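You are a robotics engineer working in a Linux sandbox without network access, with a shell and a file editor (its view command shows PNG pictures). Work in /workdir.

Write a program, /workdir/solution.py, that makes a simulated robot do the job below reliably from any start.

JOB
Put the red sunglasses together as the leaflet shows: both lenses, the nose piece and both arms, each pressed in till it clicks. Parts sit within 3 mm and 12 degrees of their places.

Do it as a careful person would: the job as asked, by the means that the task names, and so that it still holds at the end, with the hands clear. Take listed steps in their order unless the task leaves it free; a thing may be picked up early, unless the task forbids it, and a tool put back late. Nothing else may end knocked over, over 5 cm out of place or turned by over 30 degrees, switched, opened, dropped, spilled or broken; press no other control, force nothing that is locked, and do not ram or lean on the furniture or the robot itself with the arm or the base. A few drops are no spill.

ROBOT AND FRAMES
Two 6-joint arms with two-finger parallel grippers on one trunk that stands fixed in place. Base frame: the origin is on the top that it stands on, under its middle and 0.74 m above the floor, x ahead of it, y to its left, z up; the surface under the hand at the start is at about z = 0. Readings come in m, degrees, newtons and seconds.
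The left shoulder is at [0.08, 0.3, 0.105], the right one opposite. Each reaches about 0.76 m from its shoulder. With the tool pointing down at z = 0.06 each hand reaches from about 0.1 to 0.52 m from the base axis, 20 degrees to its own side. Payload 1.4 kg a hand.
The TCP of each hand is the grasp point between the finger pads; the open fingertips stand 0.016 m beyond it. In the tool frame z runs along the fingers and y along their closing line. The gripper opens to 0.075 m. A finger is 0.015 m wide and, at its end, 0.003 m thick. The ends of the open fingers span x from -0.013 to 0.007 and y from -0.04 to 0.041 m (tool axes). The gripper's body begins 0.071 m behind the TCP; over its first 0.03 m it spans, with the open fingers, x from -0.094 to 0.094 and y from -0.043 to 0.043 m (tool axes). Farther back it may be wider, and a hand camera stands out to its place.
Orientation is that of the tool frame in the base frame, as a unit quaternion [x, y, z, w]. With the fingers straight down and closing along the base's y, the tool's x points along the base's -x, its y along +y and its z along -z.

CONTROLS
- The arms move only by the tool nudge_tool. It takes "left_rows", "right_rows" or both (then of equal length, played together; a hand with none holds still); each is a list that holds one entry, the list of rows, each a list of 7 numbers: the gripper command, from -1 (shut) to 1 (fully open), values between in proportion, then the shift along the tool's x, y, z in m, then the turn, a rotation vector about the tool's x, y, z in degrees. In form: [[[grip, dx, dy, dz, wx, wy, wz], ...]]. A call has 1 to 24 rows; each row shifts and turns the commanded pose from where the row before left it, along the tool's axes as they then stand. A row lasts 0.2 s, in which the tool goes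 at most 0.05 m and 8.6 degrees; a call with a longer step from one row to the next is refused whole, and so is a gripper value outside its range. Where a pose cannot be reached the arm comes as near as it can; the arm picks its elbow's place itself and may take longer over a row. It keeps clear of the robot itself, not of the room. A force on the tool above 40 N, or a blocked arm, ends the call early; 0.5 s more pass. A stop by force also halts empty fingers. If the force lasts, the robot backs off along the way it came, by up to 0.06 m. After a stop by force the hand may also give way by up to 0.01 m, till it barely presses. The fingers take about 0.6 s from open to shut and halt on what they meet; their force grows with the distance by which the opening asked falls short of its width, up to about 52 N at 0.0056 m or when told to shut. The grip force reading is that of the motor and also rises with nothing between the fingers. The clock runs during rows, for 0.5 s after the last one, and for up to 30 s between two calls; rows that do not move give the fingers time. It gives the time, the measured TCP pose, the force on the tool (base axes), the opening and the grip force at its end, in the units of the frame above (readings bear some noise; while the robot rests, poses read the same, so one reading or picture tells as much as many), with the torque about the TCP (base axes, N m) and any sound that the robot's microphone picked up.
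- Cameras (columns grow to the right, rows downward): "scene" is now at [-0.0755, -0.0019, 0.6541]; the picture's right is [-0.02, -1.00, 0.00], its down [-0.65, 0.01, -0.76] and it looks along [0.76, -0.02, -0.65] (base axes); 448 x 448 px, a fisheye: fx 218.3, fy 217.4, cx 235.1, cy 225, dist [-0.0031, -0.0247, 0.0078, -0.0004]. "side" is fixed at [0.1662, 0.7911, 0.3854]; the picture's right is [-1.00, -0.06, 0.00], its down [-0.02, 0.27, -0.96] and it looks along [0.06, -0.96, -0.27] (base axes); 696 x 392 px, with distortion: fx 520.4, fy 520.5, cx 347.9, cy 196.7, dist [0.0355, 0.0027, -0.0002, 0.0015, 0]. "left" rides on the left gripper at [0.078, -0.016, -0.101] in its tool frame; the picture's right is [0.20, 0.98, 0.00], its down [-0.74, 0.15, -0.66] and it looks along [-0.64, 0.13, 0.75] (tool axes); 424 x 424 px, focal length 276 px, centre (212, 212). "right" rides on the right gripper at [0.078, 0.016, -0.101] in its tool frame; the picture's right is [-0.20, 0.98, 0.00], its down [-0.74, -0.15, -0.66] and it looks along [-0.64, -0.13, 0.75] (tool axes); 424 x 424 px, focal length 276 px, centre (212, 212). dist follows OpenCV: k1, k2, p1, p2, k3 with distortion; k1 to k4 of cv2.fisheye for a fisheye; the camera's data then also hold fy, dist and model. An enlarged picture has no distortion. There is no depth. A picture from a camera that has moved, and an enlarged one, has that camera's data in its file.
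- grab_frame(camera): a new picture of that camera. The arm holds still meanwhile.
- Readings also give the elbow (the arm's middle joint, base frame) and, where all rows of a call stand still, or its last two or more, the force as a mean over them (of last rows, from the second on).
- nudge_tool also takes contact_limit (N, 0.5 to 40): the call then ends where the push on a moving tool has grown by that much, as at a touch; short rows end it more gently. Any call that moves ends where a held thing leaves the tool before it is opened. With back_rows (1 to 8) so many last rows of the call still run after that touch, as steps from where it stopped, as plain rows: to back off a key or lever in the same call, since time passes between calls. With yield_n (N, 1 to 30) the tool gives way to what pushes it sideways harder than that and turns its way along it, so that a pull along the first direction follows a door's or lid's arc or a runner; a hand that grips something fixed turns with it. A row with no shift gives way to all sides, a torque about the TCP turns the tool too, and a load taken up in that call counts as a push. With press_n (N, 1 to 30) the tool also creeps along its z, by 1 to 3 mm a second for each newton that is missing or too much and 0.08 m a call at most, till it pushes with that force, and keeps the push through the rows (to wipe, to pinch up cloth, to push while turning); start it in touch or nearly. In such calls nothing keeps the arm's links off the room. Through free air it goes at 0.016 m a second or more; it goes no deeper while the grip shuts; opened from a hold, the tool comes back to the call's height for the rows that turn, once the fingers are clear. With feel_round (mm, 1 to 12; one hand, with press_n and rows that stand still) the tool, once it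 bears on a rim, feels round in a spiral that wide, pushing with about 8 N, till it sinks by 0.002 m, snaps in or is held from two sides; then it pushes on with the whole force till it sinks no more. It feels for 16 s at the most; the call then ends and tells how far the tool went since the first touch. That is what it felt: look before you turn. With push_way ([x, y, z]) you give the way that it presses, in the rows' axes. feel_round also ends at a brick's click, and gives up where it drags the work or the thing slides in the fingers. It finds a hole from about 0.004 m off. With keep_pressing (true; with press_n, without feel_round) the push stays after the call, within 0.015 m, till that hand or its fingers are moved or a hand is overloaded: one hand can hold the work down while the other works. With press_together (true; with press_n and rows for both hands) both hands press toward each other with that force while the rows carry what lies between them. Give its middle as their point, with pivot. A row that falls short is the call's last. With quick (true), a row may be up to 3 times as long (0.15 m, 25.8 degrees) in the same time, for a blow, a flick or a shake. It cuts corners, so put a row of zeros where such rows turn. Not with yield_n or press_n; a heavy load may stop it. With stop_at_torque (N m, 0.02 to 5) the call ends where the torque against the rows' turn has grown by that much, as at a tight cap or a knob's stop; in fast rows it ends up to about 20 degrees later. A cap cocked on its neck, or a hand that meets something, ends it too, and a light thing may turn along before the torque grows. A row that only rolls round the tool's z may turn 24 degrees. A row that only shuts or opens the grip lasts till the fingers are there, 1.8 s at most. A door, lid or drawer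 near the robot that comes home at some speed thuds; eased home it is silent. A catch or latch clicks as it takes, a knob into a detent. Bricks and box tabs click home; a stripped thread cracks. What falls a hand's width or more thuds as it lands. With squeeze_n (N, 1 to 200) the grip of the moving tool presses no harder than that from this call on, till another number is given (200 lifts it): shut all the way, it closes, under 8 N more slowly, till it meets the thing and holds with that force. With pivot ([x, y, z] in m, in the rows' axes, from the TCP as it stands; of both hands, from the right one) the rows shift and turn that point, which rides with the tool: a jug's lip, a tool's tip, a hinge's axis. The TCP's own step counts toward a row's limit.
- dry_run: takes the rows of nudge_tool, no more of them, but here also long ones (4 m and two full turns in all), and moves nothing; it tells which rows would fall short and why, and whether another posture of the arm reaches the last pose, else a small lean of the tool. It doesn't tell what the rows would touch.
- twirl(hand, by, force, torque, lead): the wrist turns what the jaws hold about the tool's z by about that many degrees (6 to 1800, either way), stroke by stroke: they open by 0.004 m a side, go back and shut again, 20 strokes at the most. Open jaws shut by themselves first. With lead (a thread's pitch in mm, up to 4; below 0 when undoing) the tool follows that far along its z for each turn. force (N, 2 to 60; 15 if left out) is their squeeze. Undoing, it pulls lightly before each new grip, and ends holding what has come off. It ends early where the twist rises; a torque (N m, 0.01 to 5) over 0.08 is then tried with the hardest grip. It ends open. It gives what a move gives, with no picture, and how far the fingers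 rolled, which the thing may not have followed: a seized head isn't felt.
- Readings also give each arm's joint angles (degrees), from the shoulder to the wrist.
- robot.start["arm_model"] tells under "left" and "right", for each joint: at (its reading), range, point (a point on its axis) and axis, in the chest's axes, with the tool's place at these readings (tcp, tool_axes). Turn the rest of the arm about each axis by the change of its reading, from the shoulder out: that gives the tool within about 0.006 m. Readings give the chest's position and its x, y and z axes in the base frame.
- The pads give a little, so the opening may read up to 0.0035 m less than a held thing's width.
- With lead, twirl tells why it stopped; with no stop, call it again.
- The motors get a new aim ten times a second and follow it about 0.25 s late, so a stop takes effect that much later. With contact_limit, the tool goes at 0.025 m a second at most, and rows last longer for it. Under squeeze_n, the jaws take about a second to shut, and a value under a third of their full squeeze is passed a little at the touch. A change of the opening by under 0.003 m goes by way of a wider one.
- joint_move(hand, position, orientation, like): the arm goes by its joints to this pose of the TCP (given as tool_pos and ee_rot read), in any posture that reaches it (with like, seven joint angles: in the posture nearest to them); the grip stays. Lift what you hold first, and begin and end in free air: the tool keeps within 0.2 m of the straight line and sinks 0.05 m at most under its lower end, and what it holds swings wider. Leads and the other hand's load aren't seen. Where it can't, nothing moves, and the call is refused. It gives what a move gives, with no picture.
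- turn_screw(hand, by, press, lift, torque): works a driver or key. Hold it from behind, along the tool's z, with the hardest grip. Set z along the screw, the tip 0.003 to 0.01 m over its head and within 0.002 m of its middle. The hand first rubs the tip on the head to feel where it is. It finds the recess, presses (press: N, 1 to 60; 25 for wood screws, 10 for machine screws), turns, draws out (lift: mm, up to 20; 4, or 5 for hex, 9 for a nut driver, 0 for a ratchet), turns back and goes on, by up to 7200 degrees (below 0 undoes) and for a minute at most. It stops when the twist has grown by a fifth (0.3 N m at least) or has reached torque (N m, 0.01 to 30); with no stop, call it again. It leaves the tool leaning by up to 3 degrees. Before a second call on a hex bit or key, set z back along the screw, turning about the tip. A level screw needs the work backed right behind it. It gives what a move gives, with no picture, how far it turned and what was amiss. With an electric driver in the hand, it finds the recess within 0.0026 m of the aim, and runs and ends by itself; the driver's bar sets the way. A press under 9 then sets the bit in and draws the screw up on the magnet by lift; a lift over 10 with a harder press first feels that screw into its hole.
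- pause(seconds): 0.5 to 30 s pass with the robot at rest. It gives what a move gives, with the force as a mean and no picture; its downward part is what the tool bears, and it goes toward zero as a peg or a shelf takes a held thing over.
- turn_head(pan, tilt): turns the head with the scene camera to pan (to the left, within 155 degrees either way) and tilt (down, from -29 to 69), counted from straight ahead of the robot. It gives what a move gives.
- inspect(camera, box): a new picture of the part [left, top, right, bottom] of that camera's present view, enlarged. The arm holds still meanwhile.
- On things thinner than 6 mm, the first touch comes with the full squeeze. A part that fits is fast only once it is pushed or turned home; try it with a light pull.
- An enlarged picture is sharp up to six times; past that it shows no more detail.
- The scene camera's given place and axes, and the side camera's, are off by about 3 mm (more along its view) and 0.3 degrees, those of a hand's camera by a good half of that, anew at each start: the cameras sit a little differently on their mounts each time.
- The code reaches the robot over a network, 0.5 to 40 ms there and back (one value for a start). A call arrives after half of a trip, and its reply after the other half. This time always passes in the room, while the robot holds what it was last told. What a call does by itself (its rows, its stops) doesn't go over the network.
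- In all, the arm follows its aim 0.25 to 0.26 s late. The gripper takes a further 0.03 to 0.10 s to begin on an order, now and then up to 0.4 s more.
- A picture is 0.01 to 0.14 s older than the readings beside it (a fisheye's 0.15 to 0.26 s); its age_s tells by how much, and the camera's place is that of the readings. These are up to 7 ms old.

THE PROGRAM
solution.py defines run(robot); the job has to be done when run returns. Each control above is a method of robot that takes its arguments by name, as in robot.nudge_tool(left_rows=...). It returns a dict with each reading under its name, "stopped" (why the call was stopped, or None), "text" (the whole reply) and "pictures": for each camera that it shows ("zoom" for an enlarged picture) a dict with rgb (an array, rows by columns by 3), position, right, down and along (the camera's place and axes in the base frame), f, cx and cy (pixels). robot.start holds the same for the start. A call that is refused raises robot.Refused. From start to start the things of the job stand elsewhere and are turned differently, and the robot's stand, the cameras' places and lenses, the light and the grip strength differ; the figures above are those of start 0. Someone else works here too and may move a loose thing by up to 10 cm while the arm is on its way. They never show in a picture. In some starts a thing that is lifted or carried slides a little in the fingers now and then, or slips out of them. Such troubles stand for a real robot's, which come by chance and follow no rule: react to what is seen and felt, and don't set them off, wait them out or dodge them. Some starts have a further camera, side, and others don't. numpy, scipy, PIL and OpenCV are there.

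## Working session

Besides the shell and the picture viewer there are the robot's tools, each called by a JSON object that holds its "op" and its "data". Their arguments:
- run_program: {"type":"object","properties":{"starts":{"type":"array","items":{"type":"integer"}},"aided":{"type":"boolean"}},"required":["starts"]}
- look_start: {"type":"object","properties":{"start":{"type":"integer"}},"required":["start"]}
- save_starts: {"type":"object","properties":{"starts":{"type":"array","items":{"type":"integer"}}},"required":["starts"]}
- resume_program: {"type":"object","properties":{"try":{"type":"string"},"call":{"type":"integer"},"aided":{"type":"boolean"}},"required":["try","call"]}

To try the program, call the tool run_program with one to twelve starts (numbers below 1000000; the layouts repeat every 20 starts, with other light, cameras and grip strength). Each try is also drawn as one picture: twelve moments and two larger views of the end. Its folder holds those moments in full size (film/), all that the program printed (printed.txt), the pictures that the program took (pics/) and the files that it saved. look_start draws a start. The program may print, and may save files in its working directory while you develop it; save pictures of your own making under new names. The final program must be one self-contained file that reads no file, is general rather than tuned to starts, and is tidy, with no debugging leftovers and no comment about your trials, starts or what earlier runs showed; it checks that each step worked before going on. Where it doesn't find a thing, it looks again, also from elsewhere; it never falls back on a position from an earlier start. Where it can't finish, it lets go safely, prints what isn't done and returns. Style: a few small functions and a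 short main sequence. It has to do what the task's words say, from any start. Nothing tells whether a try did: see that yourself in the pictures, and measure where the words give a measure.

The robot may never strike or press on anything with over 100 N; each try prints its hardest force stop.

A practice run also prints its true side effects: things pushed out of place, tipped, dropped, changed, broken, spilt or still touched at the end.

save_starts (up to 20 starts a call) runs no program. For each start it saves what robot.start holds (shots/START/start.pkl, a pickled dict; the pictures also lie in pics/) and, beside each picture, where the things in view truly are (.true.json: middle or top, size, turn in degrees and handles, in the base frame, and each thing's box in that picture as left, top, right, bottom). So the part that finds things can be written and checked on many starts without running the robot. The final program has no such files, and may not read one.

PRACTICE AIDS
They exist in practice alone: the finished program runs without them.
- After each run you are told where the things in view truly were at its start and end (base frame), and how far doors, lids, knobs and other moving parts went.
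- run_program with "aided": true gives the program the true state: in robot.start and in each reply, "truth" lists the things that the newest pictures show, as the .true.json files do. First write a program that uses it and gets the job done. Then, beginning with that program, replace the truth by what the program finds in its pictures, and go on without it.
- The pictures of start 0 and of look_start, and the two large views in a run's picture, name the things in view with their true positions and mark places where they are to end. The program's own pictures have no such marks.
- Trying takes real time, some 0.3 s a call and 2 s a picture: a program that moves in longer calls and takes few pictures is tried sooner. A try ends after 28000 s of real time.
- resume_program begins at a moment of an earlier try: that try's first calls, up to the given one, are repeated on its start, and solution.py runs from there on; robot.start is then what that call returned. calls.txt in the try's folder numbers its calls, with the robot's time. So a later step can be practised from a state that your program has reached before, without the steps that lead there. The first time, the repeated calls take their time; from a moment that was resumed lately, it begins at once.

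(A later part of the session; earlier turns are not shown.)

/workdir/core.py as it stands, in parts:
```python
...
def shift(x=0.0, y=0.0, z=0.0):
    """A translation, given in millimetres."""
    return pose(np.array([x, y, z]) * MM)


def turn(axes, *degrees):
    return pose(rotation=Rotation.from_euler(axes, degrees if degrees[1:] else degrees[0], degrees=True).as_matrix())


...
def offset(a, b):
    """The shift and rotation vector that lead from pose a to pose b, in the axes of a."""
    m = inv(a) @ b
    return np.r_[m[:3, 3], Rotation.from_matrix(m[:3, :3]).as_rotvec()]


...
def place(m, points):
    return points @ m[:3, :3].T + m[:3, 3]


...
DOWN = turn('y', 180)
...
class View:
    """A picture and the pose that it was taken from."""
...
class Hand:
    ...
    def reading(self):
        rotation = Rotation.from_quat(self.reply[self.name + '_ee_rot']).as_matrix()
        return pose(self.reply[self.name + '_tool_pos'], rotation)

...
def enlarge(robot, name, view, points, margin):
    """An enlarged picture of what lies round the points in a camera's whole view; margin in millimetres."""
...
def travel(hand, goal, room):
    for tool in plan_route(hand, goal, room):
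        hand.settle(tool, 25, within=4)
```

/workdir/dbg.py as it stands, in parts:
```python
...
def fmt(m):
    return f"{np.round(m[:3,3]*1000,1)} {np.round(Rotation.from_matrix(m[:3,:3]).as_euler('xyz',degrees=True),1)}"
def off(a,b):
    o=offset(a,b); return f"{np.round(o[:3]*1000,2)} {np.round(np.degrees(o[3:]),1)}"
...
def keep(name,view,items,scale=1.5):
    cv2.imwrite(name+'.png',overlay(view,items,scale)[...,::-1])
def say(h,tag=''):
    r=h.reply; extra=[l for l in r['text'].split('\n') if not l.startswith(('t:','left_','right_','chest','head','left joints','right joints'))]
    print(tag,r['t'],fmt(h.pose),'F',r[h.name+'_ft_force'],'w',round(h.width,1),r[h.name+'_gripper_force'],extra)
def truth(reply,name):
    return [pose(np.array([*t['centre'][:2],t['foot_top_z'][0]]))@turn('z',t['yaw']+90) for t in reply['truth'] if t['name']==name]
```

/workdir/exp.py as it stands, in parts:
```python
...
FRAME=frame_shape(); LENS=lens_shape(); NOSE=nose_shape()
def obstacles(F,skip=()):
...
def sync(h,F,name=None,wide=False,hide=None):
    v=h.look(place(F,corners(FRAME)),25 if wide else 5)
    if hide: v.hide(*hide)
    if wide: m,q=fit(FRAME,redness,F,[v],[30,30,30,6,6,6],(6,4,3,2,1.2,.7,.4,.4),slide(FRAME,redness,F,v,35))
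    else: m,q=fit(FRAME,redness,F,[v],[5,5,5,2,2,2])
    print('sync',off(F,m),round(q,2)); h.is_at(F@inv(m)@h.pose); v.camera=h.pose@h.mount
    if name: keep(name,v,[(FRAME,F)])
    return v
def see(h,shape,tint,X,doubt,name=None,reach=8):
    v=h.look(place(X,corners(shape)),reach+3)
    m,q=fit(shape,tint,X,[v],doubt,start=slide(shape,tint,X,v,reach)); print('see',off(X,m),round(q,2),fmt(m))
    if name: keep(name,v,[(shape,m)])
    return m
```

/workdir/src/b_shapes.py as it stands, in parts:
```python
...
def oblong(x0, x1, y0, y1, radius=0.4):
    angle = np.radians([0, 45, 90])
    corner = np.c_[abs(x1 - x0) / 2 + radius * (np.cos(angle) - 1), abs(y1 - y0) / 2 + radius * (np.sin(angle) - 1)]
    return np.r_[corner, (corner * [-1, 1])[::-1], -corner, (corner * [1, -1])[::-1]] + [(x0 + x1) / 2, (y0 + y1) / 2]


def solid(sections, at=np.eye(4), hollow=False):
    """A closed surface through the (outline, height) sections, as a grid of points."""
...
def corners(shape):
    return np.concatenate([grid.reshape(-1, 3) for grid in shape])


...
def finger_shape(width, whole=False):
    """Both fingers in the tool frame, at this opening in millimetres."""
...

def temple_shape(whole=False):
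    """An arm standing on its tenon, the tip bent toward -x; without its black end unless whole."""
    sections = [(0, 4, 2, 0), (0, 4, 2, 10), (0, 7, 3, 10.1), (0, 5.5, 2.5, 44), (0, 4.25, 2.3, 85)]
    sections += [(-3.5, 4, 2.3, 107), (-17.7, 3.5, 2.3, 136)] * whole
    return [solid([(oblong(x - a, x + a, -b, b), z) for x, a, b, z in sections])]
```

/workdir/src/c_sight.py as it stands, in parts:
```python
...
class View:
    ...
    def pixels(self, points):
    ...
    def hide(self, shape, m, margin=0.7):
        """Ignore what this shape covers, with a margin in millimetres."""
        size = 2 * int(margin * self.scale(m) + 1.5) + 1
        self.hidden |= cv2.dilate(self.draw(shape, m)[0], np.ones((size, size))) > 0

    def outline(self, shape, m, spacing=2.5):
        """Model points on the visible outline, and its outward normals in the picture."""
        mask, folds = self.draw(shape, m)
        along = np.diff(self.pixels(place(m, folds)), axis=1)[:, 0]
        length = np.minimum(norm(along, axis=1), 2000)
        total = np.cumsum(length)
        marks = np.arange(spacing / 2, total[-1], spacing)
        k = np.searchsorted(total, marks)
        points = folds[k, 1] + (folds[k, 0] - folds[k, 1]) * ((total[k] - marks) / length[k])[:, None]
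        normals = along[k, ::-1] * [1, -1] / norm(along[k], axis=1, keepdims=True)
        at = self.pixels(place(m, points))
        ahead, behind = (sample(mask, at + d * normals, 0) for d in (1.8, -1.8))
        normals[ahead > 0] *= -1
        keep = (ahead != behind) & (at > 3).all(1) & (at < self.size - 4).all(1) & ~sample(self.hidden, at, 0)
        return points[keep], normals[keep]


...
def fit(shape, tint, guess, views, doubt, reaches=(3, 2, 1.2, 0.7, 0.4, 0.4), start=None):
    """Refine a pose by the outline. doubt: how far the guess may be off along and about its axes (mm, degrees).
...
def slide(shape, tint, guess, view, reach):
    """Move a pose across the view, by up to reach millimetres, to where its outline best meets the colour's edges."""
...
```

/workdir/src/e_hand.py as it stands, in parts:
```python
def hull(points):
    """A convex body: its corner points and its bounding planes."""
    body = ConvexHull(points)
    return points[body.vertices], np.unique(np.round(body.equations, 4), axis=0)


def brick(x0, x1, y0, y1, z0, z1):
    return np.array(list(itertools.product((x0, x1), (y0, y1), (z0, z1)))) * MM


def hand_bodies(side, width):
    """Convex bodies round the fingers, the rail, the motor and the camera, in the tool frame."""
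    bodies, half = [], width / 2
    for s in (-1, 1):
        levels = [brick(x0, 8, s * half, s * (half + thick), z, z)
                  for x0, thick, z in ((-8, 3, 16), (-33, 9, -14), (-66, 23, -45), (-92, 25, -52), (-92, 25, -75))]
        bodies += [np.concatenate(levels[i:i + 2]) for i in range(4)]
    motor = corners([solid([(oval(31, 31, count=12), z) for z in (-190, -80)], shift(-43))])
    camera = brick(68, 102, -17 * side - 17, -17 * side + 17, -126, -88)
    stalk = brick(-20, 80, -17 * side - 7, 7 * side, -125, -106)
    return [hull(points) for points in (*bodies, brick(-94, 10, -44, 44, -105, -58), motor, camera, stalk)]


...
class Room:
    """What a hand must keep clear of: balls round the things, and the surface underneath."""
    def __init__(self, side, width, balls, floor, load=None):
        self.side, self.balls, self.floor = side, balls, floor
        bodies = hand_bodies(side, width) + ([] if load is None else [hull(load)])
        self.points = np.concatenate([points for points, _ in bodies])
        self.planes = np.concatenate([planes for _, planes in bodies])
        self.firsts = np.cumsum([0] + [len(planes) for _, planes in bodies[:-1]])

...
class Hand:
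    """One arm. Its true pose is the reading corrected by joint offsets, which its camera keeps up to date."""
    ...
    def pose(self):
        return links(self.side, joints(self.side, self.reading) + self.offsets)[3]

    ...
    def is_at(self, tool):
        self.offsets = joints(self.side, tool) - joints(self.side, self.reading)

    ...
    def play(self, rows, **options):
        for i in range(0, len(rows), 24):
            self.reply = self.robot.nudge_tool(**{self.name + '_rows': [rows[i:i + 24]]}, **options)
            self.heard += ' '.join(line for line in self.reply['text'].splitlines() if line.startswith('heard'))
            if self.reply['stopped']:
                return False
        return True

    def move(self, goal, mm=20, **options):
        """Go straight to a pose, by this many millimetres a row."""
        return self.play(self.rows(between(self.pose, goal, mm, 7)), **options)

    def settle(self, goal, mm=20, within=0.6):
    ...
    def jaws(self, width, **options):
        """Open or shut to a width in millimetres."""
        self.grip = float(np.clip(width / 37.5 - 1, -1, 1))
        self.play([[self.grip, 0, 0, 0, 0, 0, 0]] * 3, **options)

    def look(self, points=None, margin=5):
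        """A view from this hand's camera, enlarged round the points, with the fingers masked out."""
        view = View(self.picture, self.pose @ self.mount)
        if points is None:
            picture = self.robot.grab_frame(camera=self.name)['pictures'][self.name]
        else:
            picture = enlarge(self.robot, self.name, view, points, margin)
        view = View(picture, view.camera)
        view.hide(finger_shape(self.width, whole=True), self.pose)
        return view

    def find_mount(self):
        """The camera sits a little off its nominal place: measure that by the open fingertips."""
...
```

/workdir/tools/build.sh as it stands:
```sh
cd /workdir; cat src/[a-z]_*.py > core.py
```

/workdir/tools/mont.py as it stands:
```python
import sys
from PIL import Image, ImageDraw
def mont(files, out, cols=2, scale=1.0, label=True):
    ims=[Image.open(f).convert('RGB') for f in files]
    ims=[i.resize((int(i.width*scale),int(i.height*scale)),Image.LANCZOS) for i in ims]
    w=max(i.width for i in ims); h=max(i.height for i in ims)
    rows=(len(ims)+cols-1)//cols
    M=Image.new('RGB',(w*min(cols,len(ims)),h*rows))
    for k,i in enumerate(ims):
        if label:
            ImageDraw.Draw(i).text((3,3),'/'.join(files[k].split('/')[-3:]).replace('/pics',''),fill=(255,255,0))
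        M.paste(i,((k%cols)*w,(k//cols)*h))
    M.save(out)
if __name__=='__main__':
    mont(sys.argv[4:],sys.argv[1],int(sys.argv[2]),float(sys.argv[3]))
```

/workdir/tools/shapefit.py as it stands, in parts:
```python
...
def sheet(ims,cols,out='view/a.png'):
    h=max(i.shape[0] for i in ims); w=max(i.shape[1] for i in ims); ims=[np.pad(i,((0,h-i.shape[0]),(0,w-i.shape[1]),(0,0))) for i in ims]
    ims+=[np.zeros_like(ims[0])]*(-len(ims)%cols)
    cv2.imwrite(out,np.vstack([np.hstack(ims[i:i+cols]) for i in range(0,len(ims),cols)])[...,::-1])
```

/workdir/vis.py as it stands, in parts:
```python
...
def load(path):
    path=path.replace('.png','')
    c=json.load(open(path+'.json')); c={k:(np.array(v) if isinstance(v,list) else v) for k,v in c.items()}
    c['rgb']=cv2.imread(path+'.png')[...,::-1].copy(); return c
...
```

View /workdir/view/a.png

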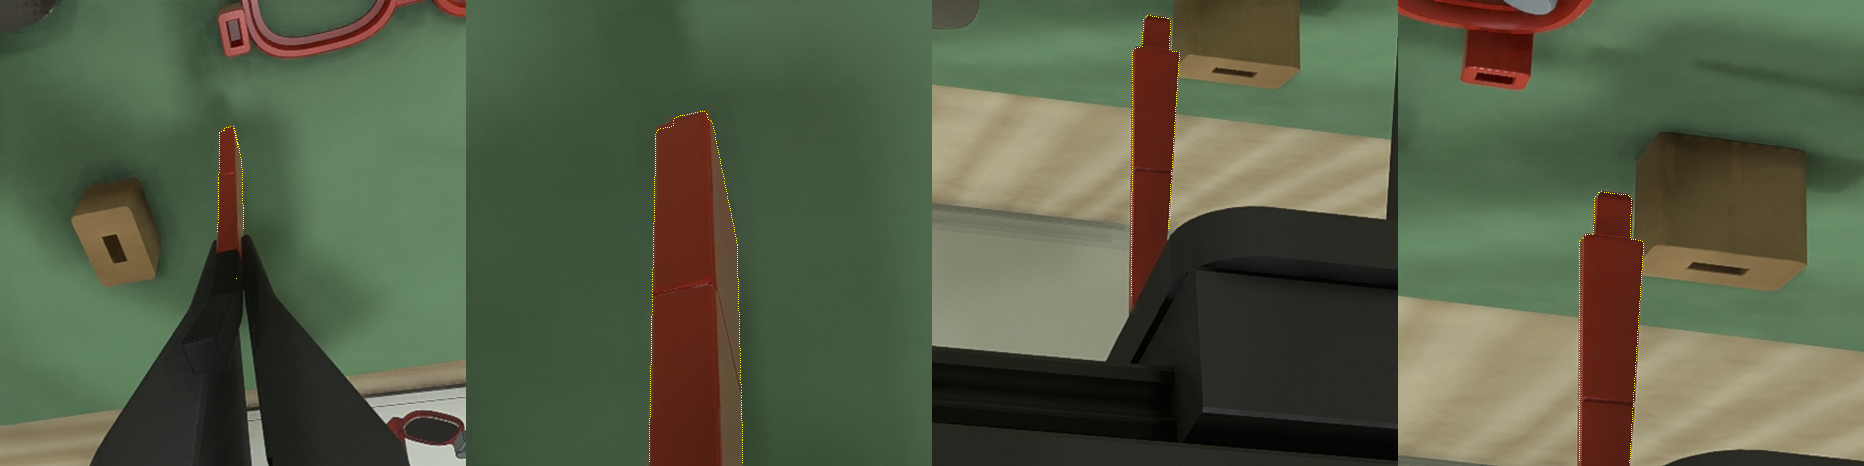

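```bash
cd /workdir && python - <<'E'
s=open('src/b_shapes.py').read()
i=s.index('def temple_shape')
s=s[:i]+'''def temple_shape(foot=0, top=136):
    """An arm standing on its tenon, the tip bent toward -x: the stretch between two heights."""
    sections = np.array([(0, 0, 3.5, 1.4), (0.5, 0, 3.87, 1.8), (10.1, 0, 3.87, 1.8), (10.11, 0, 6.4, 2.5), (10.5, 0, 6.67, 2.83),
                         (46, 0, 5.16, 2.85), (85, 0, 3.9, 2.85), (107, -3.5, 4, 2.85), (136, -17.7, 3.5, 2.85)])
    heights = np.unique(np.clip(sections[:, 0], foot, top))
    middle, wide, thick = (np.interp(heights, sections[:, 0], column) for column in sections.T[1:])
    return [solid([(oblong(x - a, x + a, -b, b, 0.5), z) for z, x, a, b in zip(heights, middle, wide, thick)])]
'''
open('src/b_shapes.py','w').write(s)
s=open('src/e_hand.py').read()
s=s.replace("    return [hull(points) for points in (*bodies, brick(-94, 10, -44, 44, -105, -58), motor, camera, stalk)]","    return bodies + [brick(-94, 10, -44, 44, -105, -58), motor, camera, stalk]")
s=s.replace("bodies = hand_bodies(side, width) + ([] if load is None else [hull(load)])","bodies = [hull(points) for points in hand_bodies(side, width) + ([] if load is None else [load])]")
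s=s.replace("""        view.hide(finger_shape(self.width, whole=True), self.pose)
        return view
""","""        self.mask_in(view, own=True)
        return view

    def mask_in(self, view, own=False):
        view.hide(finger_shape(self.width, whole=True), self.pose)
        bodies = hand_bodies(self.side, self.width)
        for points in [bodies[3], *bodies[7:9 if own else None]]:
            view.hide_hull(place(self.pose, points))
""")
open('src/e_hand.py','w').write(s)
s=open('src/c_sight.py').read()
s=s.replace("""    def outline(self""","""    def hide_hull(self, points):
        mask = np.zeros(self.hidden.shape, np.uint8)
        cv2.fillConvexPoly(mask, cv2.convexHull(np.clip(self.pixels(points), -1e4, 1e4).astype(np.int32)), 1)
        self.hidden |= mask > 0

    def outline(self""")
open('src/c_sight.py','w').write(s)
E
sh tools/build.sh
cat >> exp.py <<'E'
ARM=temple_shape(0,85)
def two(h,o,F,shape,tint,doubt,name,reach=0):
    X=h.pose@h.held; V=[]
    for a in (h,o):
        P=place(F,corners(FRAME)); P=np.r_[P,place(X,corners(shape))[:30]]
        v=a.look(P,3)
        if a is o: h.mask_in(v)
        keepmask=v.hidden.copy(); v.hide(shape,X,1.5)
        m,q=fit(FRAME,redness,F,[v],[5,5,5,2,2,2]); print('  sync',a.name,off(F,m),round(q,2)); a.is_at(F@inv(m)@a.pose); v.camera=a.pose@a.mount
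        v.hidden=keepmask
        if tint is redness: v.hide(FRAME,F,.3)
        X=h.pose@h.held; V.append(v)
    m=X
    if reach:
        for v in V+V: m=slide(shape,tint,m,v,reach)
    m,q=fit(shape,tint,X,V,doubt,(1.5,1,.7,.5,.5),start=m); print('  two',off(X,m),round(q,2)); h.held=inv(h.pose)@m
    for k,v in enumerate(V): keep(f'{name}{k}',v,[(shape,m),(FRAME,F)],2)
    return m
def store(name,*hs):
    pickle.dump([{k:v for k,v in h.__dict__.items() if k!='robot'} for h in hs],open(f'/workdir/view/{name}.pkl','wb')); print('STORED',name,hs[0].reply['t'])
def restore(name,robot):
    hs=[]
    for d in pickle.load(open(f'/workdir/view/{name}.pkl','rb')):
        h=Hand.__new__(Hand); h.__dict__.update(d); h.robot=robot; hs.append(h)
    return hs
E
cat > solution.py <<'E'
import sys; sys.path.insert(0,'/workdir')
from exp import *
def run(robot):
    F=truth(robot.start,'sunglasses frame')[0]; s=-1
    h=Hand(robot,'right'); h.find_mount(); o=Hand(robot,'left'); o.find_mount()
    travel(o,F@shift(-30,200,90)@turn('x',-20)@turn('z',-90)@DOWN,Room(1,75,obstacles(F),floor)); sync(o,F,'o',True)
    travel(h,F@shift(0,0,70)@DOWN,Room(s,75,obstacles(F),floor)); say(h)
    sync(h,F,'a',True)
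    N=shift(329,-11,8)@turn('z',55)@shift(7.6); G=shift(z=20)@DOWN
    travel(h,shift(z=15)@N@G,Room(s,75,obstacles(F),floor)); h.jaws(32)
    N=see(h,NOSE,greyness,N,[8,8,8,1,1,10],'b')
    h.settle(N@G,5); 
    h.jaws(0,squeeze_n=30); say(h,'shut'); h.held=inv(h.pose)@N;  print('in hand',fmt(h.held))
    h.settle(shift(z=20)@h.pose,8); say(h,'lift')
    goal=F@shift(8,0,5.85)
    travel(h,shift(z=15)@goal@inv(h.held),Room(s,16,obstacles(F),floor))
    two(h,o,F,NOSE,greyness,[3,3,3,3,3,3],'n',3); print('in hand',fmt(h.held))
    for k,up in enumerate((9,8,8)):
        h.settle(shift(z=up)@goal@inv(h.held),8,0.3)
        two(h,o,F,NOSE,greyness,[1,1,1,1,1,1],f'n{k}'); print('err',off(goal,h.pose@h.held))
    store('nose',h,o)
    h.move(shift(z=4)@goal@inv(h.held),1); say(h,'down');  print('err',off(goal,h.pose@h.held))
    two(h,o,F,NOSE,greyness,[1,1,1,1,1,1],f'n3'); print('err',off(goal,h.pose@h.held))
    for n in (5,8,12):
        h.play([[h.grip,0,0,0,0,0,0]]*6,press_n=n); say(h,f'press {n}'); print('err',off(goal,h.pose@h.held))
        if h.heard: break
    two(h,o,F,NOSE,greyness,[1,1,3,1,1,1],f'n4',2); print('err',off(goal,h.pose@h.held))
    h.jaws(26); h.settle(shift(z=25)@h.pose,5); h.jaws(75)
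    A=F@shift(79.5,-140,4); G=shift(-3,0,84)@DOWN
    travel(h,shift(z=25)@A@G,Room(s,75,obstacles(F),floor))
    sync(h,F,'j',True)
    A=see(h,temple_shape(26),redness,A,[6,6,1,2,2,2],'k')
    v=o.look(place(A,corners(temple_shape())),3); log=[F,A,(v.picture,v.camera)]; v=h.look(place(A,corners(temple_shape())),3); log.append((v.picture,v.camera))
    h.jaws(25); h.settle(A@G,8)
    h.jaws(0,squeeze_n=40); say(h,'shut'); h.held=inv(h.pose)@A
    h.move(shift(z=36)@h.pose,4); say(h,'lift')
    goal=F@shift(7.9,-68.3,4.9)
    h.settle(shift(z=33)@goal@inv(h.held),8)
    two(h,o,F,ARM,redness,[5,1,5,1,3,1],'a',6); print('in hand',fmt(h.held))
    for k,up in enumerate((14,11.5,11.5)):
        h.settle(shift(z=up)@goal@inv(h.held),8,0.3)
        two(h,o,F,ARM,redness,[.5,.5,.3,.3,.3,.3],f'a{k}'); print('err',off(goal,h.pose@h.held))
    store('arm',h,o); h.heard=''
    h.move(shift(z=7)@goal@inv(h.held),1); say(h,'down');  print('err',off(goal,h.pose@h.held))
    two(h,o,F,ARM,redness,[.5,.5,.3,.3,.3,.3],f'a3'); print('err',off(goal,h.pose@h.held))
    for n in (5,8,12):
        h.play([[h.grip,0,0,0,0,0,0]]*8,press_n=n); say(h,f'press {n}'); print('err',off(goal,h.pose@h.held))
        if h.heard: break
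    two(h,o,F,ARM,redness,[.5,.5,1,1,1,.3],f'a4'); print('err',off(goal,h.pose@h.held))
    pickle.dump(log,open('log.pkl','wb'))
E
```

```text
(no output)
```

{"op": "run_program", "data": {"starts": [15], "aided": true}}

```text
start 15: the program ran to its end; ended at 80 s after 97 calls; force stops 0; side effects: shades arm1 is still touched; picture: runs/012_start15/film.png
truly, at the start (base frame, m): dark lens middle [0.244, 0.17, 0.024], turned -90.0 degrees; sunglasses arm middle [0.347, 0.162, 0.08], turned -90.0 degrees; dark lens middle [0.244, -0.13, 0.024], turned -90.0 degrees; sunglasses arm middle [0.347, -0.118, 0.08], turned -90.0 degrees; nose piece middle [0.329, -0.011, 0.015], turned -35.0 degrees; green work board middle [0.334, 0.02, 0.019], turned -90.0 degrees; sunglasses frame middle [0.274, 0.02, 0.016], turned -90.0 degrees; leaflet middle [0.626, 0.05, 0.133], turned -92.0 degrees
truly, at the end (base frame, m): dark lens middle [0.244, 0.17, 0.024], turned -90.0 degrees; sunglasses arm middle [0.347, 0.162, 0.08], turned -90.0 degrees; dark lens middle [0.244, -0.13, 0.024], turned -90.0 degrees; sunglasses arm middle [0.275, -0.049, 0.081], turned -90.0 degrees; nose piece middle [0.275, 0.02, 0.022], turned -91.0 degrees; sunglasses frame middle [0.274, 0.02, 0.016], turned -90.0 degrees; green work board middle [0.334, 0.02, 0.019], turned -90.0 degrees; leaflet middle [0.626, 0.05, 0.133], turned -92.0 degrees
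0.] 0.87
  two [-0.05 -0.1  -0.64] [ 0.  -0.1 -0.2] 0.9
err [0.17 1.08 8.73] [ 0.3 -0.4 -0.1]
STORED nose 35.0
down 36.9 [283.8  20.2  39.8] [ 179.3    1.6 -179.9] F [-4.1, -4.6, -0.6] w 12.8 29.9 []
err [0.59 0.46 5.22] [ 0.3 -0.3 -0.2]
  sync right [0.37 0.59 1.02] [-0.  -0.1  0. ] 0.99
  sync left [-0.31  0.09  0.05] [ 0. -0.  0.] 0.88
  two [ 0.53 -0.07  0.91] [-0.4 -0.2 -0.2] 0.82
err [ 0.76 -0.21  5.09] [-0.1 -0.3 -0.4]
press 5 39.0 [283.1  20.   32.4] [ 179.3    1.3 -180. ] F [0.9, 0.8, 7.0] w 12.8 29.7 ['heard: snap']
err [ 0.34  0.15 -1.34] [-0.1 -0.1 -0.4]
  sync right [-0.58  0.33 -1.41] [ 0.  -0.   0.2] 1.0
  sync left [ 0.44  0.23 -0.16] [-0. -0.  0.] 0.88
  two [-0.7  -0.1  -0.24] [-0.4  0.3  0.1] 0.94
err [ 0.22 -0.3  -0.18] [-0.5  0.2 -0.5]
sync [0. 0. 0.] [0. 0. 0.] 0.0
see [-0.53 -7.02 -0.  ] [-0.1 -0.4  0.5] 0.18 [ 353. -127.   12.] [-0.1 -0.4  0.5]
shut 59.6 [ 349.6 -126.4   96.9] [-179.9    0.5 -179.2] F [1.1, 0.5, 0.2] w 4.6 50.4 []
lift 62.0 [ 350.8 -126.   133.4] [ 180.     0.8 -179.2] F [-3.9, -2.2, -2.1] w 4.6 49.7 []
  sync right [ 1.78 -1.96  1.75] [-0.  -0.1  0.2] 0.92
  sync left [ 0.34 -0.27 -0.35] [-0. -0.  0.] 0.79
  two [1.06 0.83 0.55] [-0.1 -0.2  0.2] 0.98
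in hand [-3.7  0.2 84.4] [ 179.9    0.1 -179.9]
  sync right [-0.12 -0.52 -0.07] [-0.1  0.2 -0.1] 0.91
  sync left [0.01 0.2  0.07] [ 0.  -0.1  0. ] 0.77
  two [0.06 0.04 0.05] [ 0. -0.  0.] 0.97
err [ 0.89  0.44 14.52] [ 0.2 -0.6  0.2]
  sync right [ 0.55 -0.29 -0.24] [ 0.1  0.2 -0. ] 0.91
  sync left [0.01 0.06 0.02] [0.  0.1 0. ] 0.77
  two [ 0.01  0.04 -0.  ] [ 0. -0.  0.] 0.97
err [-0.29  0.79 11.72] [ 0.1 -0.3 -0.1]
  sync right [-0.93  0.43 -0.08] [ 0.  -0.1  0.1] 0.91
  sync left [ 0.03 -0.03 -0.03] [-0. -0.  0.] 0.77
  two [ 0.    0.03 -0.  ] [ 0. -0.  0.] 0.98
err [ 1.49  0.57 12.06] [ 0.2 -0.  -0. ]
STORED arm 75.6
down 77.5 [277.9 -49.1 104.1] [-180.    -0.4 -180. ] F [2.6, 2.9, 1.8] w 4.6 49.4 []
err [-0.76 -0.57  6.83] [-0.1  0.2 -0. ]
  sync right [-0.47 -0.2   0.32] [ 0.1  0.2 -0.2] 0.89
  sync left [-0.07 -0.57 -0.04] [-0.  -0.  -0.3] 0.78
  two [0.12 0.01 0.03] [0. 0. 0.] 0.98
err [ 0.06 -0.32  6.64] [-0.1  0.1  0.2]
press 5 79.8 [278.3 -49.1  97.3] [ 180.    -0.1 -179.8] F [0.6, 1.3, 5.0] w 4.6 50.4 ['heard: snap']
err [ 0.19 -0.38  0.03] [ 0.  -0.1  0.2]
  sync right [-0.13 -0.24 -0.06] [ 0.4  0.5 -0.1] 0.91
  sync left [-0.09  0.02  0.67] [ 0.4  0.9 -0.2] 0.79
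  two [-0.13  0.06  0.02] [ 0.  -0.1  0. ] 0.96
err [ 0.28 -0.02  0.72] [-0.4 -0.7  0.3]
```

```bash
cd /workdir && head -32 runs/012_start15/printed.txt | cut -c1-160; grep -n "35.0 s\|75.6 s" runs/012_start15/calls.txt; R=runs/012_start15; python tools/mont.py view/a.png 4 0.55 $R/n20.png $R/n21.png $R/j.png $R/k.png $R/a0.png $R/a1.png $R/a20.png $R/a21.png
```

```text
sync [ 0.54 -8.99  9.43] [-2.4 -0.7  0.4] 0.88
 9.6 [274.4  20.7  77.8] [-179.9   -0.1  180. ] F [2.6, 2.9, 1.8] w 75.3 0.0 []
sync [-6.39 16.89  6.15] [ 3.4 -0.3 -1.3] 0.98
see [-1.86 -3.04 -1.49] [-0.6 -0.   0.2] 0.95 [334.8  -8.    6.5] [-0.6 -0.  55.2]
shut 18.8 [334.9  -7.3  27.3] [-179.2    0.3 -124.5] F [3.5, 4.4, 0.6] w 12.8 29.3 []
in hand [ 0.8 -0.  20.8] [-179.7   -0.3 -179.7]
lift 22.1 [335.2  -6.4  48.2] [-179.2    0.2 -124.5] F [-2.6, -4.3, -1.2] w 12.8 29.2 []
  sync right [ 0.94  0.55 -0.88] [ 0.2 -0.1 -0.2] 0.98
  sync left [1.62 1.06 1.16] [0.1 0.1 0.1] 0.84
  two [-0.57  0.19  0.92] [-0.6  1.1  0.3] 0.87
in hand [ 1.3  0.2 19.9] [ 179.7   -1.3 -180. ]
  sync right [-0.05  0.25  0.57] [-0.1 -0.3 -0.1] 0.98
  sync left [0.06 0.18 0.01] [0.  0.1 0. ] 0.86
  two [-0.3  -0.   -0.19] [-0.   0.2 -0. ] 0.88
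err [0.21 0.02 9.39] [ 0.1  0.2 -0. ]
  sync right [-0.27 -0.09  0.15] [ 0.1 -0.1  0. ] 0.99
  sync left [ 0.05  0.06 -0.  ] [0. 0. 0.] 0.87
  two [-0.05 -0.05  0.  ] [-0.1 -0.1 -0.1] 0.9
err [0.87 0.65 8.26] [ 0.1 -0.2 -0. ]
  sync right [ 0.84 -0.84 -0.69] [-0.   0.2 -0.3] 0.99
  sync left [ 0.05  0.07 -0.01] [0. 0. 0.] 0.87
  two [-0.05 -0.1  -0.64] [ 0.  -0.1 -0.2] 0.9
err [0.17 1.08 8.73] [ 0.3 -0.4 -0.1]
STORED nose 35.0
down 36.9 [283.8  20.2  39.8] [ 179.3    1.6 -179.9] F [-4.1, -4.6, -0.6] w 12.8 29.9 []
err [0.59 0.46 5.22] [ 0.3 -0.3 -0.2]
  sync right [0.37 0.59 1.02] [-0.  -0.1  0. ] 0.99
  sync left [-0.31  0.09  0.05] [ 0. -0.  0.] 0.88
  two [ 0.53 -0.07  0.91] [-0.4 -0.2 -0.2] 0.82
err [ 0.76 -0.21  5.09] [-0.1 -0.3 -0.4]
press 5 39.0 [283.1  20.   32.4] [ 179.3    1.3 -180. ] F [0.9, 0.8, 7.0] w 12.8 29.7 ['heard: snap']
err [ 0.34  0.15 -1.34] [-0.1 -0.1 -0.4]
40:40 35.0 s nudge_tool
89:89 75.6 s nudge_tool
```

View /workdir/view/a.png

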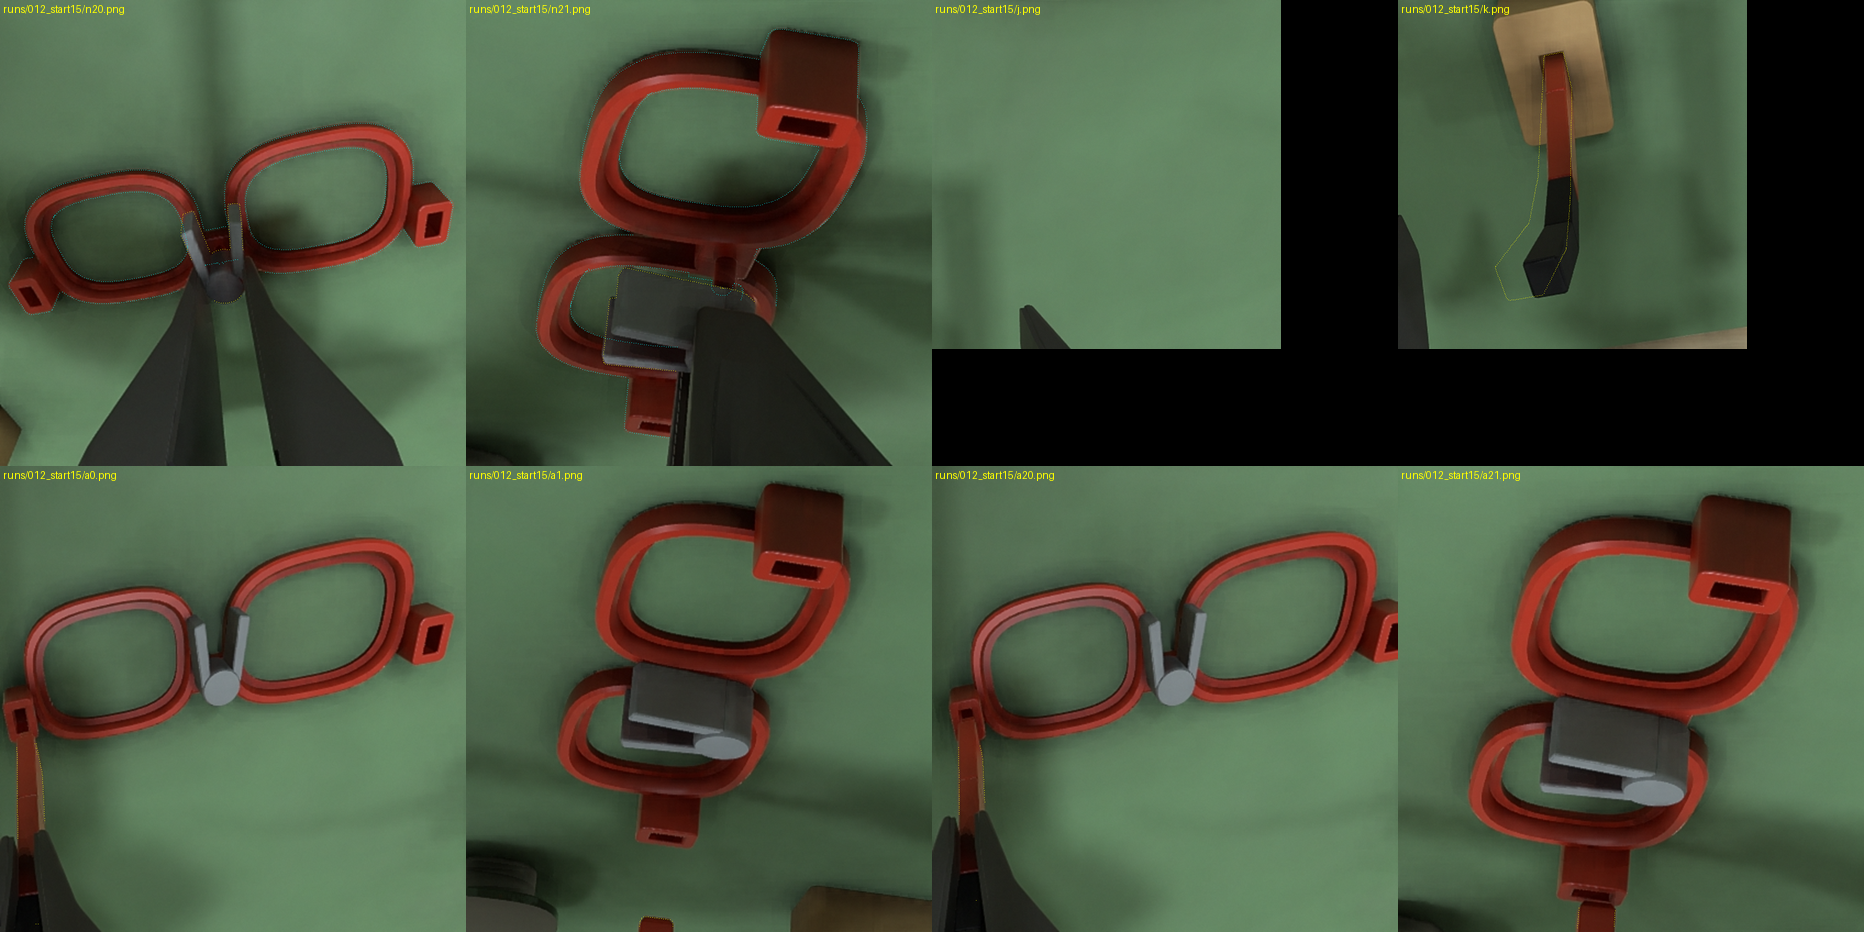

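```bash
cd /workdir && cat > solution.py <<'E'
import sys; sys.path.insert(0,'/workdir')
from exp import *
import io,contextlib
def run(robot):
    F=shift(274,20,8)
    t=robot.start['t']; arm=t>60
    h,o=restore('arm' if arm else 'nose',robot); h.heard=''
    goal=F@shift(7.9,-68.3,4.9) if arm else F@shift(8,0,5.85); top=10.1 if arm else 6.65
    def look(name):
        with contextlib.redirect_stdout(io.StringIO()):
            if arm: two(h,o,F,ARM,redness,[.5,.5,.3,.3,.3,.3],name)
            else: two(h,o,F,NOSE,greyness,[.7,.3,.3,.5,.5,.5],name)
        return off(goal,h.pose@h.held)
    for k,(x,y) in enumerate(((0,0),(1,0),(2,0),(-1,0),(-2,0),(0,1),(0,2),(0,-1),(0,-2),(1.2,1.2))):
        h.move(shift(x+2,y+2,top+5)@goal@inv(h.held),4)
        h.move(shift(x,y,top+1)@goal@inv(h.held),2); a=off(goal,h.pose@h.held); b=look(f'u{k}')
        h.play([[h.grip,0,0,.001,0,0,0]]*4); c=off(goal,h.pose@h.held); d=look(f'd{k}')
        print((x,y),'read',a[:20],'seen',b[:20],'| read',c[:20],'seen',d[:20],h.reply['right_ft_force'],h.heard)
        if h.heard: break
        h.play([[h.grip,0,0,-.003,0,0,0]]*2)
E
```

```text
(no output)
```

{"op": "resume_program", "data": {"try": "012_start15", "call": 40}}

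```text
start 15: the program ran to its end; ended at 83 s after 80 calls; force stops 0; side effects: shades nose is still touched; picture: runs/013_start15/film.png
truly, at the start (base frame, m): dark lens middle [0.244, 0.17, 0.024], turned -90.0 degrees; sunglasses arm middle [0.347, 0.162, 0.08], turned -90.0 degrees; dark lens middle [0.244, -0.13, 0.024], turned -90.0 degrees; sunglasses arm middle [0.347, -0.118, 0.08], turned -90.0 degrees; nose piece middle [0.329, -0.011, 0.015], turned -35.0 degrees; green work board middle [0.334, 0.02, 0.019], turned -90.0 degrees; sunglasses frame middle [0.274, 0.02, 0.016], turned -90.0 degrees; leaflet middle [0.626, 0.05, 0.133], turned -92.0 degrees
truly, at the end (base frame, m): dark lens middle [0.244, 0.17, 0.024], turned -90.0 degrees; sunglasses arm middle [0.347, 0.162, 0.08], turned -90.0 degrees; dark lens middle [0.244, -0.13, 0.024], turned -90.0 degrees; sunglasses arm middle [0.347, -0.118, 0.08], turned -90.0 degrees; nose piece middle [0.277, 0.022, 0.03], turned -89.0 degrees; sunglasses frame middle [0.274, 0.02, 0.016], turned -90.0 degrees; green work board middle [0.334, 0.02, 0.019], turned -90.0 degrees; leaflet middle [0.626, 0.05, 0.133], turned -92.0 degrees
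(0, 0) read [-1.39 -0.48  7.06]  seen [-1.23 -0.83  6.47]  | read [-0.73 -0.22  4.09]  seen [-0.54 -0.35  4.87]  [3.8, 3.4, 3.5] 
(1, 0) read [ 0.42 -1.17  5.42]  seen [-0.36 -0.93  5.23]  | read [-0.56 -0.84  2.82]  seen [ 0.16 -0.59  2.97]  [1.1, 2.2, 0.7] 
(2, 0) read [ 1.1  -0.71  5.55]  seen [ 0.82 -0.62  5.18]  | read [ 0.42 -0.48  1.65]  seen [ 0.47 -0.13  2.14]  [1.2, 1.0, 0.3] 
(-1, 0) read [-1.15 -1.64  8.13]  seen [-1.98 -1.91  7.35]  | read [-2.03 -1.67  5.48]  seen [-1.64 -1.39  6.32]  [3.3, 3.4, 7.1] 
(-2, 0) read [-2.89 -0.43  6.87]  seen [-1.78 -1.47  6.58]  | read [-2.27 -1.31  5.87]  seen [-1.97 -1.45  6.41]  [3.8, 4.6, 7.7] 
(0, 1) read [0.3  0.03 6.81] [-0 seen [-0.38  0.49  6.07]  | read [-0.43  0.82  3.33]  seen [ 0.23 -0.09  3.63]  [-0.6, -0.8, 0.4] 
(0, 2) read [-0.78  1.13  7.29]  seen [-0.71  1.1   7.01]  | read [-1.08  0.6   4.82]  seen [-0.64  0.53  5.36]  [2.9, 1.6, 4.9] 
(0, -1) read [-0.69 -1.84  7.32]  seen [-2.36 -0.75  6.5 ]  | read [-2.99 -0.25  5.25]  seen [-2.53 -0.71  6.34]  [3.1, 3.4, 7.4] 
(0, -2) read [ 0.43 -1.86  9.16]  seen [ 0.59 -1.53  8.79]  | read [ 0.72 -1.54  5.77]  seen [ 0.7  -1.51  5.8 ]  [-0.8, -0.3, 1.3] 
(1.2, 1.2) read [1.2  1.06 8.2 ] [-0 seen [2.06 0.29 8.08] [-0 | read [2.15 0.33 5.65] [-0 seen [2.13 0.44 6.53] [-0 [0.5, -0.4, 6.0]
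```

{"op": "resume_program", "data": {"try": "012_start15", "call": 89}}

```text
start 15: the program ran to its end; ended at 122 s after 80 calls; force stops 0; side effects: shades arm1 is still touched; picture: runs/014_start15/film.png
truly, at the start (base frame, m): dark lens middle [0.244, 0.17, 0.024], turned -90.0 degrees; sunglasses arm middle [0.347, 0.162, 0.08], turned -90.0 degrees; dark lens middle [0.244, -0.13, 0.024], turned -90.0 degrees; sunglasses arm middle [0.347, -0.118, 0.08], turned -90.0 degrees; nose piece middle [0.329, -0.011, 0.015], turned -35.0 degrees; green work board middle [0.334, 0.02, 0.019], turned -90.0 degrees; sunglasses frame middle [0.274, 0.02, 0.016], turned -90.0 degrees; leaflet middle [0.626, 0.05, 0.133], turned -92.0 degrees
truly, at the end (base frame, m): dark lens middle [0.244, 0.17, 0.024], turned -90.0 degrees; sunglasses arm middle [0.347, 0.162, 0.08], turned -90.0 degrees; dark lens middle [0.244, -0.13, 0.024], turned -90.0 degrees; sunglasses arm middle [0.276, -0.047, 0.092], turned -90.0 degrees; nose piece middle [0.275, 0.021, 0.021], turned -91.0 degrees; sunglasses frame middle [0.274, 0.021, 0.016], turned -91.0 degrees; green work board middle [0.334, 0.02, 0.019], turned -90.0 degrees; leaflet middle [0.626, 0.05, 0.133], turned -92.0 degrees
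(0, 0) read [-0.51  0.6  11.74]  seen [-0.15  0.2  12.3 ]  | read [-0.08 -0.42  8.01]  seen [-0.05 -0.31  7.3 ]  [-0.5, -0.7, 0.2] 
(1, 0) read [-0.39 -1.26 10.61]  seen [-0.65 -0.01 10.33]  | read [0.39 0.8  7.28] [-0 seen [0.57 0.23 7.83] [-0 [-0.5, 0.9, 1.7] 
(2, 0) read [ 1.29 -1.47 11.47]  seen [ 0.64 -1.32 11.47]  | read [-0.63 -1.39  9.5 ]  seen [-0.43 -2.11  9.93]  [3.7, 2.8, 7.6] 
(-1, 0) read [-2.26  0.06 11.49]  seen [-1.93 -1.02 10.87]  | read [-2.53 -1.12  9.08]  seen [-2.33 -0.83  9.76]  [3.2, 2.2, 9.3] 
(-2, 0) read [-2.67  0.36 11.03]  seen [-2.64  0.13 10.25]  | read [-2.71 -0.63  9.06]  seen [-3.15  0.05  9.92]  [2.3, 2.7, 11.5] 
(0, 1) read [ 0.24 -0.61 10.11]  seen [-0.31 -0.19  9.14]  | read [-0.62 -0.01  5.34]  seen [ 0.01 -0.31  5.74]  [2.5, 1.9, 1.4] 
(0, 2) read [-1.24  0.84  9.92]  seen [-0.57  0.11  9.37]  | read [-1.3  -0.41  5.38]  seen [ 0.02 -0.27  5.43]  [2.7, 2.3, 0.7] 
(0, -1) read [-0.53 -2.5  10.26]  seen [-1.77 -1.72 10.21]  | read [-2.08 -1.38  9.19]  seen [-1.97 -1.73 10.02]  [2.6, 2.2, 8.1] 
(0, -2) read [-0.87 -2.09 11.42]  seen [-0.9  -1.83 10.6 ]  | read [-1.21 -1.7   9.28]  seen [-1.11 -2.01  9.95]  [3.8, 3.6, 6.9] 
(1.2, 1.2) read [-0.96  0.1  10.89]  seen [-0.26 -0.82 10.34]  | read [-0.1  -0.64  7.04]  seen [ 0.26 -0.04  7.45]  [1.7, 2.0, 0.6]
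```

```bash
cd /workdir && cat > solution.py <<'E'
import sys; sys.path.insert(0,'/workdir')
from exp import *
import io,contextlib
def run(robot):
    F=shift(274,20,8)
    t=robot.start['t']; arm=t>60
    h,o=restore('arm' if arm else 'nose',robot); h.heard=''
    goal=F@shift(7.9,-68.3,4.9) if arm else F@shift(8,0,5.85); top=10.1 if arm else 6.65
    def look(name):
        with contextlib.redirect_stdout(io.StringIO()):
            if arm: two(h,o,F,ARM,redness,[.5,.5,.3,.3,.3,.3],name)
            else: two(h,o,F,NOSE,greyness,[.7,.3,.3,.5,.5,.5],name)
        return offset(goal,h.pose@h.held)[:3]*1000
    def steps(*S):
        R=h.reading[:3,:3]; h.play([[h.grip,*(R.T@np.array(s)*MM),0,0,0] for s in S])
    radial=h.pose[:3,3]-[.06,.3*h.side,0]; side=np.cross([0,0,1],radial); side/=norm(side); up=np.array([0,0,1.])
    rng=np.random.default_rng(1)
    for trial in range(3):
        d=np.r_[rng.normal(0,2,2),3]
        for k in range(4):
            steps(5*up+d/2,3*up+d/2+4*side,-2*side-2*up,-2*side-2*up,-2*up,-2*up)
            r=h.reading[:3,3]*1000; e=look('u'); d=np.array([0,0,top+1.5])-e; print(trial,k,'seen',e,'reading',r)
        steps(-up,-up,-up,-up); e=look('d'); print('   down',e,h.reply['right_ft_force'])
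        steps(4*up,4*up)
E
```

```text
(no output)
```

{"op": "resume_program", "data": {"try": "012_start15", "call": 40}}

```text
start 15: the program ran to its end; ended at 65 s after 48 calls; force stops 0; side effects: shades nose is still touched; picture: runs/015_start15/film.png
truly, at the start (base frame, m): dark lens middle [0.244, 0.17, 0.024], turned -90.0 degrees; sunglasses arm middle [0.347, 0.162, 0.08], turned -90.0 degrees; dark lens middle [0.244, -0.13, 0.024], turned -90.0 degrees; sunglasses arm middle [0.347, -0.118, 0.08], turned -90.0 degrees; nose piece middle [0.329, -0.011, 0.015], turned -35.0 degrees; green work board middle [0.334, 0.02, 0.019], turned -90.0 degrees; sunglasses frame middle [0.274, 0.02, 0.016], turned -90.0 degrees; leaflet middle [0.626, 0.05, 0.133], turned -92.0 degrees
truly, at the end (base frame, m): dark lens middle [0.244, 0.17, 0.024], turned -90.0 degrees; sunglasses arm middle [0.347, 0.162, 0.08], turned -90.0 degrees; dark lens middle [0.244, -0.13, 0.024], turned -90.0 degrees; sunglasses arm middle [0.347, -0.118, 0.08], turned -90.0 degrees; nose piece middle [0.276, 0.021, 0.03], turned -90.0 degrees; sunglasses frame middle [0.274, 0.02, 0.016], turned -90.0 degrees; green work board middle [0.334, 0.02, 0.019], turned -90.0 degrees; leaflet middle [0.626, 0.05, 0.133], turned -92.0 degrees
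0 0 seen [-0.18  2.71 12.95] reading [277.7  35.2  53.4]
0 1 seen [-0.52 -0.    7.02] reading [276.8  32.5  47.2]
0 2 seen [-0.01  0.44  9.02] reading [277.5  32.7  49.1]
0 3 seen [0.99 0.2  8.08] reading [278.7  32.4  48.1]
   down [ 0.53 -0.13  4.72] [0.0, 0.6, 1.8]
1 0 seen [ 0.99 -2.01 15.17] reading [278.8  30.4  55.1]
1 1 seen [ 0.85 -0.17  8.83] reading [277.9  32.   48. ]
1 2 seen [-1.19 -0.5   6.5 ] reading [276.7  31.8  46.9]
1 3 seen [0.36 0.24 9.56] reading [278.2  32.5  49.5]
   down [0.73 0.34 5.27] [0.1, 0.5, 1.7]
2 0 seen [ 1.46  1.38 16.71] reading [279.5  33.7  57.1]
2 1 seen [ 1.22 -0.63  7.66] reading [279.1  31.8  47.7]
2 2 seen [-0.57 -0.33  7.68] reading [276.9  32.4  47.7]
2 3 seen [-0.03  1.    8.78] reading [277.8  33.5  48.9]
   down [0.53 0.05 4.83] [0.9, 1.0, 1.5]
```

{"op": "resume_program", "data": {"try": "012_start15", "call": 89}}

```text
start 15: the program ran to its end; ended at 106 s after 48 calls; force stops 0; side effects: shades arm1 is still touched; picture: runs/016_start15/film.png
truly, at the start (base frame, m): dark lens middle [0.244, 0.17, 0.024], turned -90.0 degrees; sunglasses arm middle [0.347, 0.162, 0.08], turned -90.0 degrees; dark lens middle [0.244, -0.13, 0.024], turned -90.0 degrees; sunglasses arm middle [0.347, -0.118, 0.08], turned -90.0 degrees; nose piece middle [0.329, -0.011, 0.015], turned -35.0 degrees; green work board middle [0.334, 0.02, 0.019], turned -90.0 degrees; sunglasses frame middle [0.274, 0.02, 0.016], turned -90.0 degrees; leaflet middle [0.626, 0.05, 0.133], turned -92.0 degrees
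truly, at the end (base frame, m): dark lens middle [0.244, 0.17, 0.024], turned -90.0 degrees; sunglasses arm middle [0.347, 0.162, 0.08], turned -90.0 degrees; dark lens middle [0.244, -0.13, 0.024], turned -90.0 degrees; sunglasses arm middle [0.278, -0.048, 0.096], turned -90.0 degrees; nose piece middle [0.275, 0.02, 0.021], turned -90.0 degrees; sunglasses frame middle [0.274, 0.02, 0.016], turned -90.0 degrees; green work board middle [0.334, 0.02, 0.019], turned -90.0 degrees; leaflet middle [0.626, 0.05, 0.133], turned -92.0 degrees
0 0 seen [ 0.35  1.85 16.67] reading [277.3 -36.4 118.5]
0 1 seen [-0.09  0.63 10.42] reading [276.7 -37.4 112.1]
0 2 seen [-0.24 -0.2  11.79] reading [276.7 -38.5 113.5]
0 3 seen [-0.02  0.08 12.42] reading [276.8 -38.2 113.9]
   down [ 0.16 -0.29  8.6 ] [-0.4, 2.4, 1.9]
1 0 seen [ 0.96 -2.29 18.92] reading [278.1 -40.3 120.8]
1 1 seen [-0.71 -0.17 11.73] reading [276.3 -38.4 113.5]
1 2 seen [ 0.42 -0.46 12.5 ] reading [277.3 -38.9 113.9]
1 3 seen [-0.1  -0.43 11.38] reading [276.6 -38.4 112.9]
   down [ 0.37 -0.27  7.68] [0.7, 0.6, 1.6]
2 0 seen [ 1.36  1.18 18.39] reading [278.6 -37.1 120.1]
2 1 seen [-0.29 -0.12 10.4 ] reading [277.  -38.  112.3]
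2 2 seen [-0.1  -0.32 11.51] reading [277.1 -38.3 113.2]
2 3 seen [-0.29  0.26 12.41] reading [277.  -37.8 114.1]
   down [ 0.55 -0.36  8.36] [1.4, 2.4, 2.0]
```

```bash
cd /workdir
cat > solution.py <<'E'
import sys; sys.path.insert(0,'/workdir')
from exp import *
def run(robot):
    robot.turn_head(pan=0,tilt=62)
    r=robot.grab_frame(camera='scene'); whole=r['pictures']['scene']; v=View(whole); T=list(r.get('truth',[])); tiles=[]
    for x in (0.14,0.37):
        for y in (0.26,0,-0.26):
            P=shift(x*1000,y*1000); p=enlarge(robot,'scene',v,place(P,brick(-130,130,-145,145,0,0)),0); tiles.append(p)
    pickle.dump(dict(whole=whole,tiles=tiles,truth=T,start={k:w for k,w in robot.start.items() if k!='pictures'}),open('survey.pkl','wb'))
E
python - <<'E'
import sys; sys.path.insert(0,'tools')
from shapefit import *
import glob
ims=[cv2.resize(cv2.imread(f'shots/{s}/pics/000_scene.png')[...,::-1],(380,380)) for s in range(20)]
sheet(ims,5)
E
```

```text
(no output)
```

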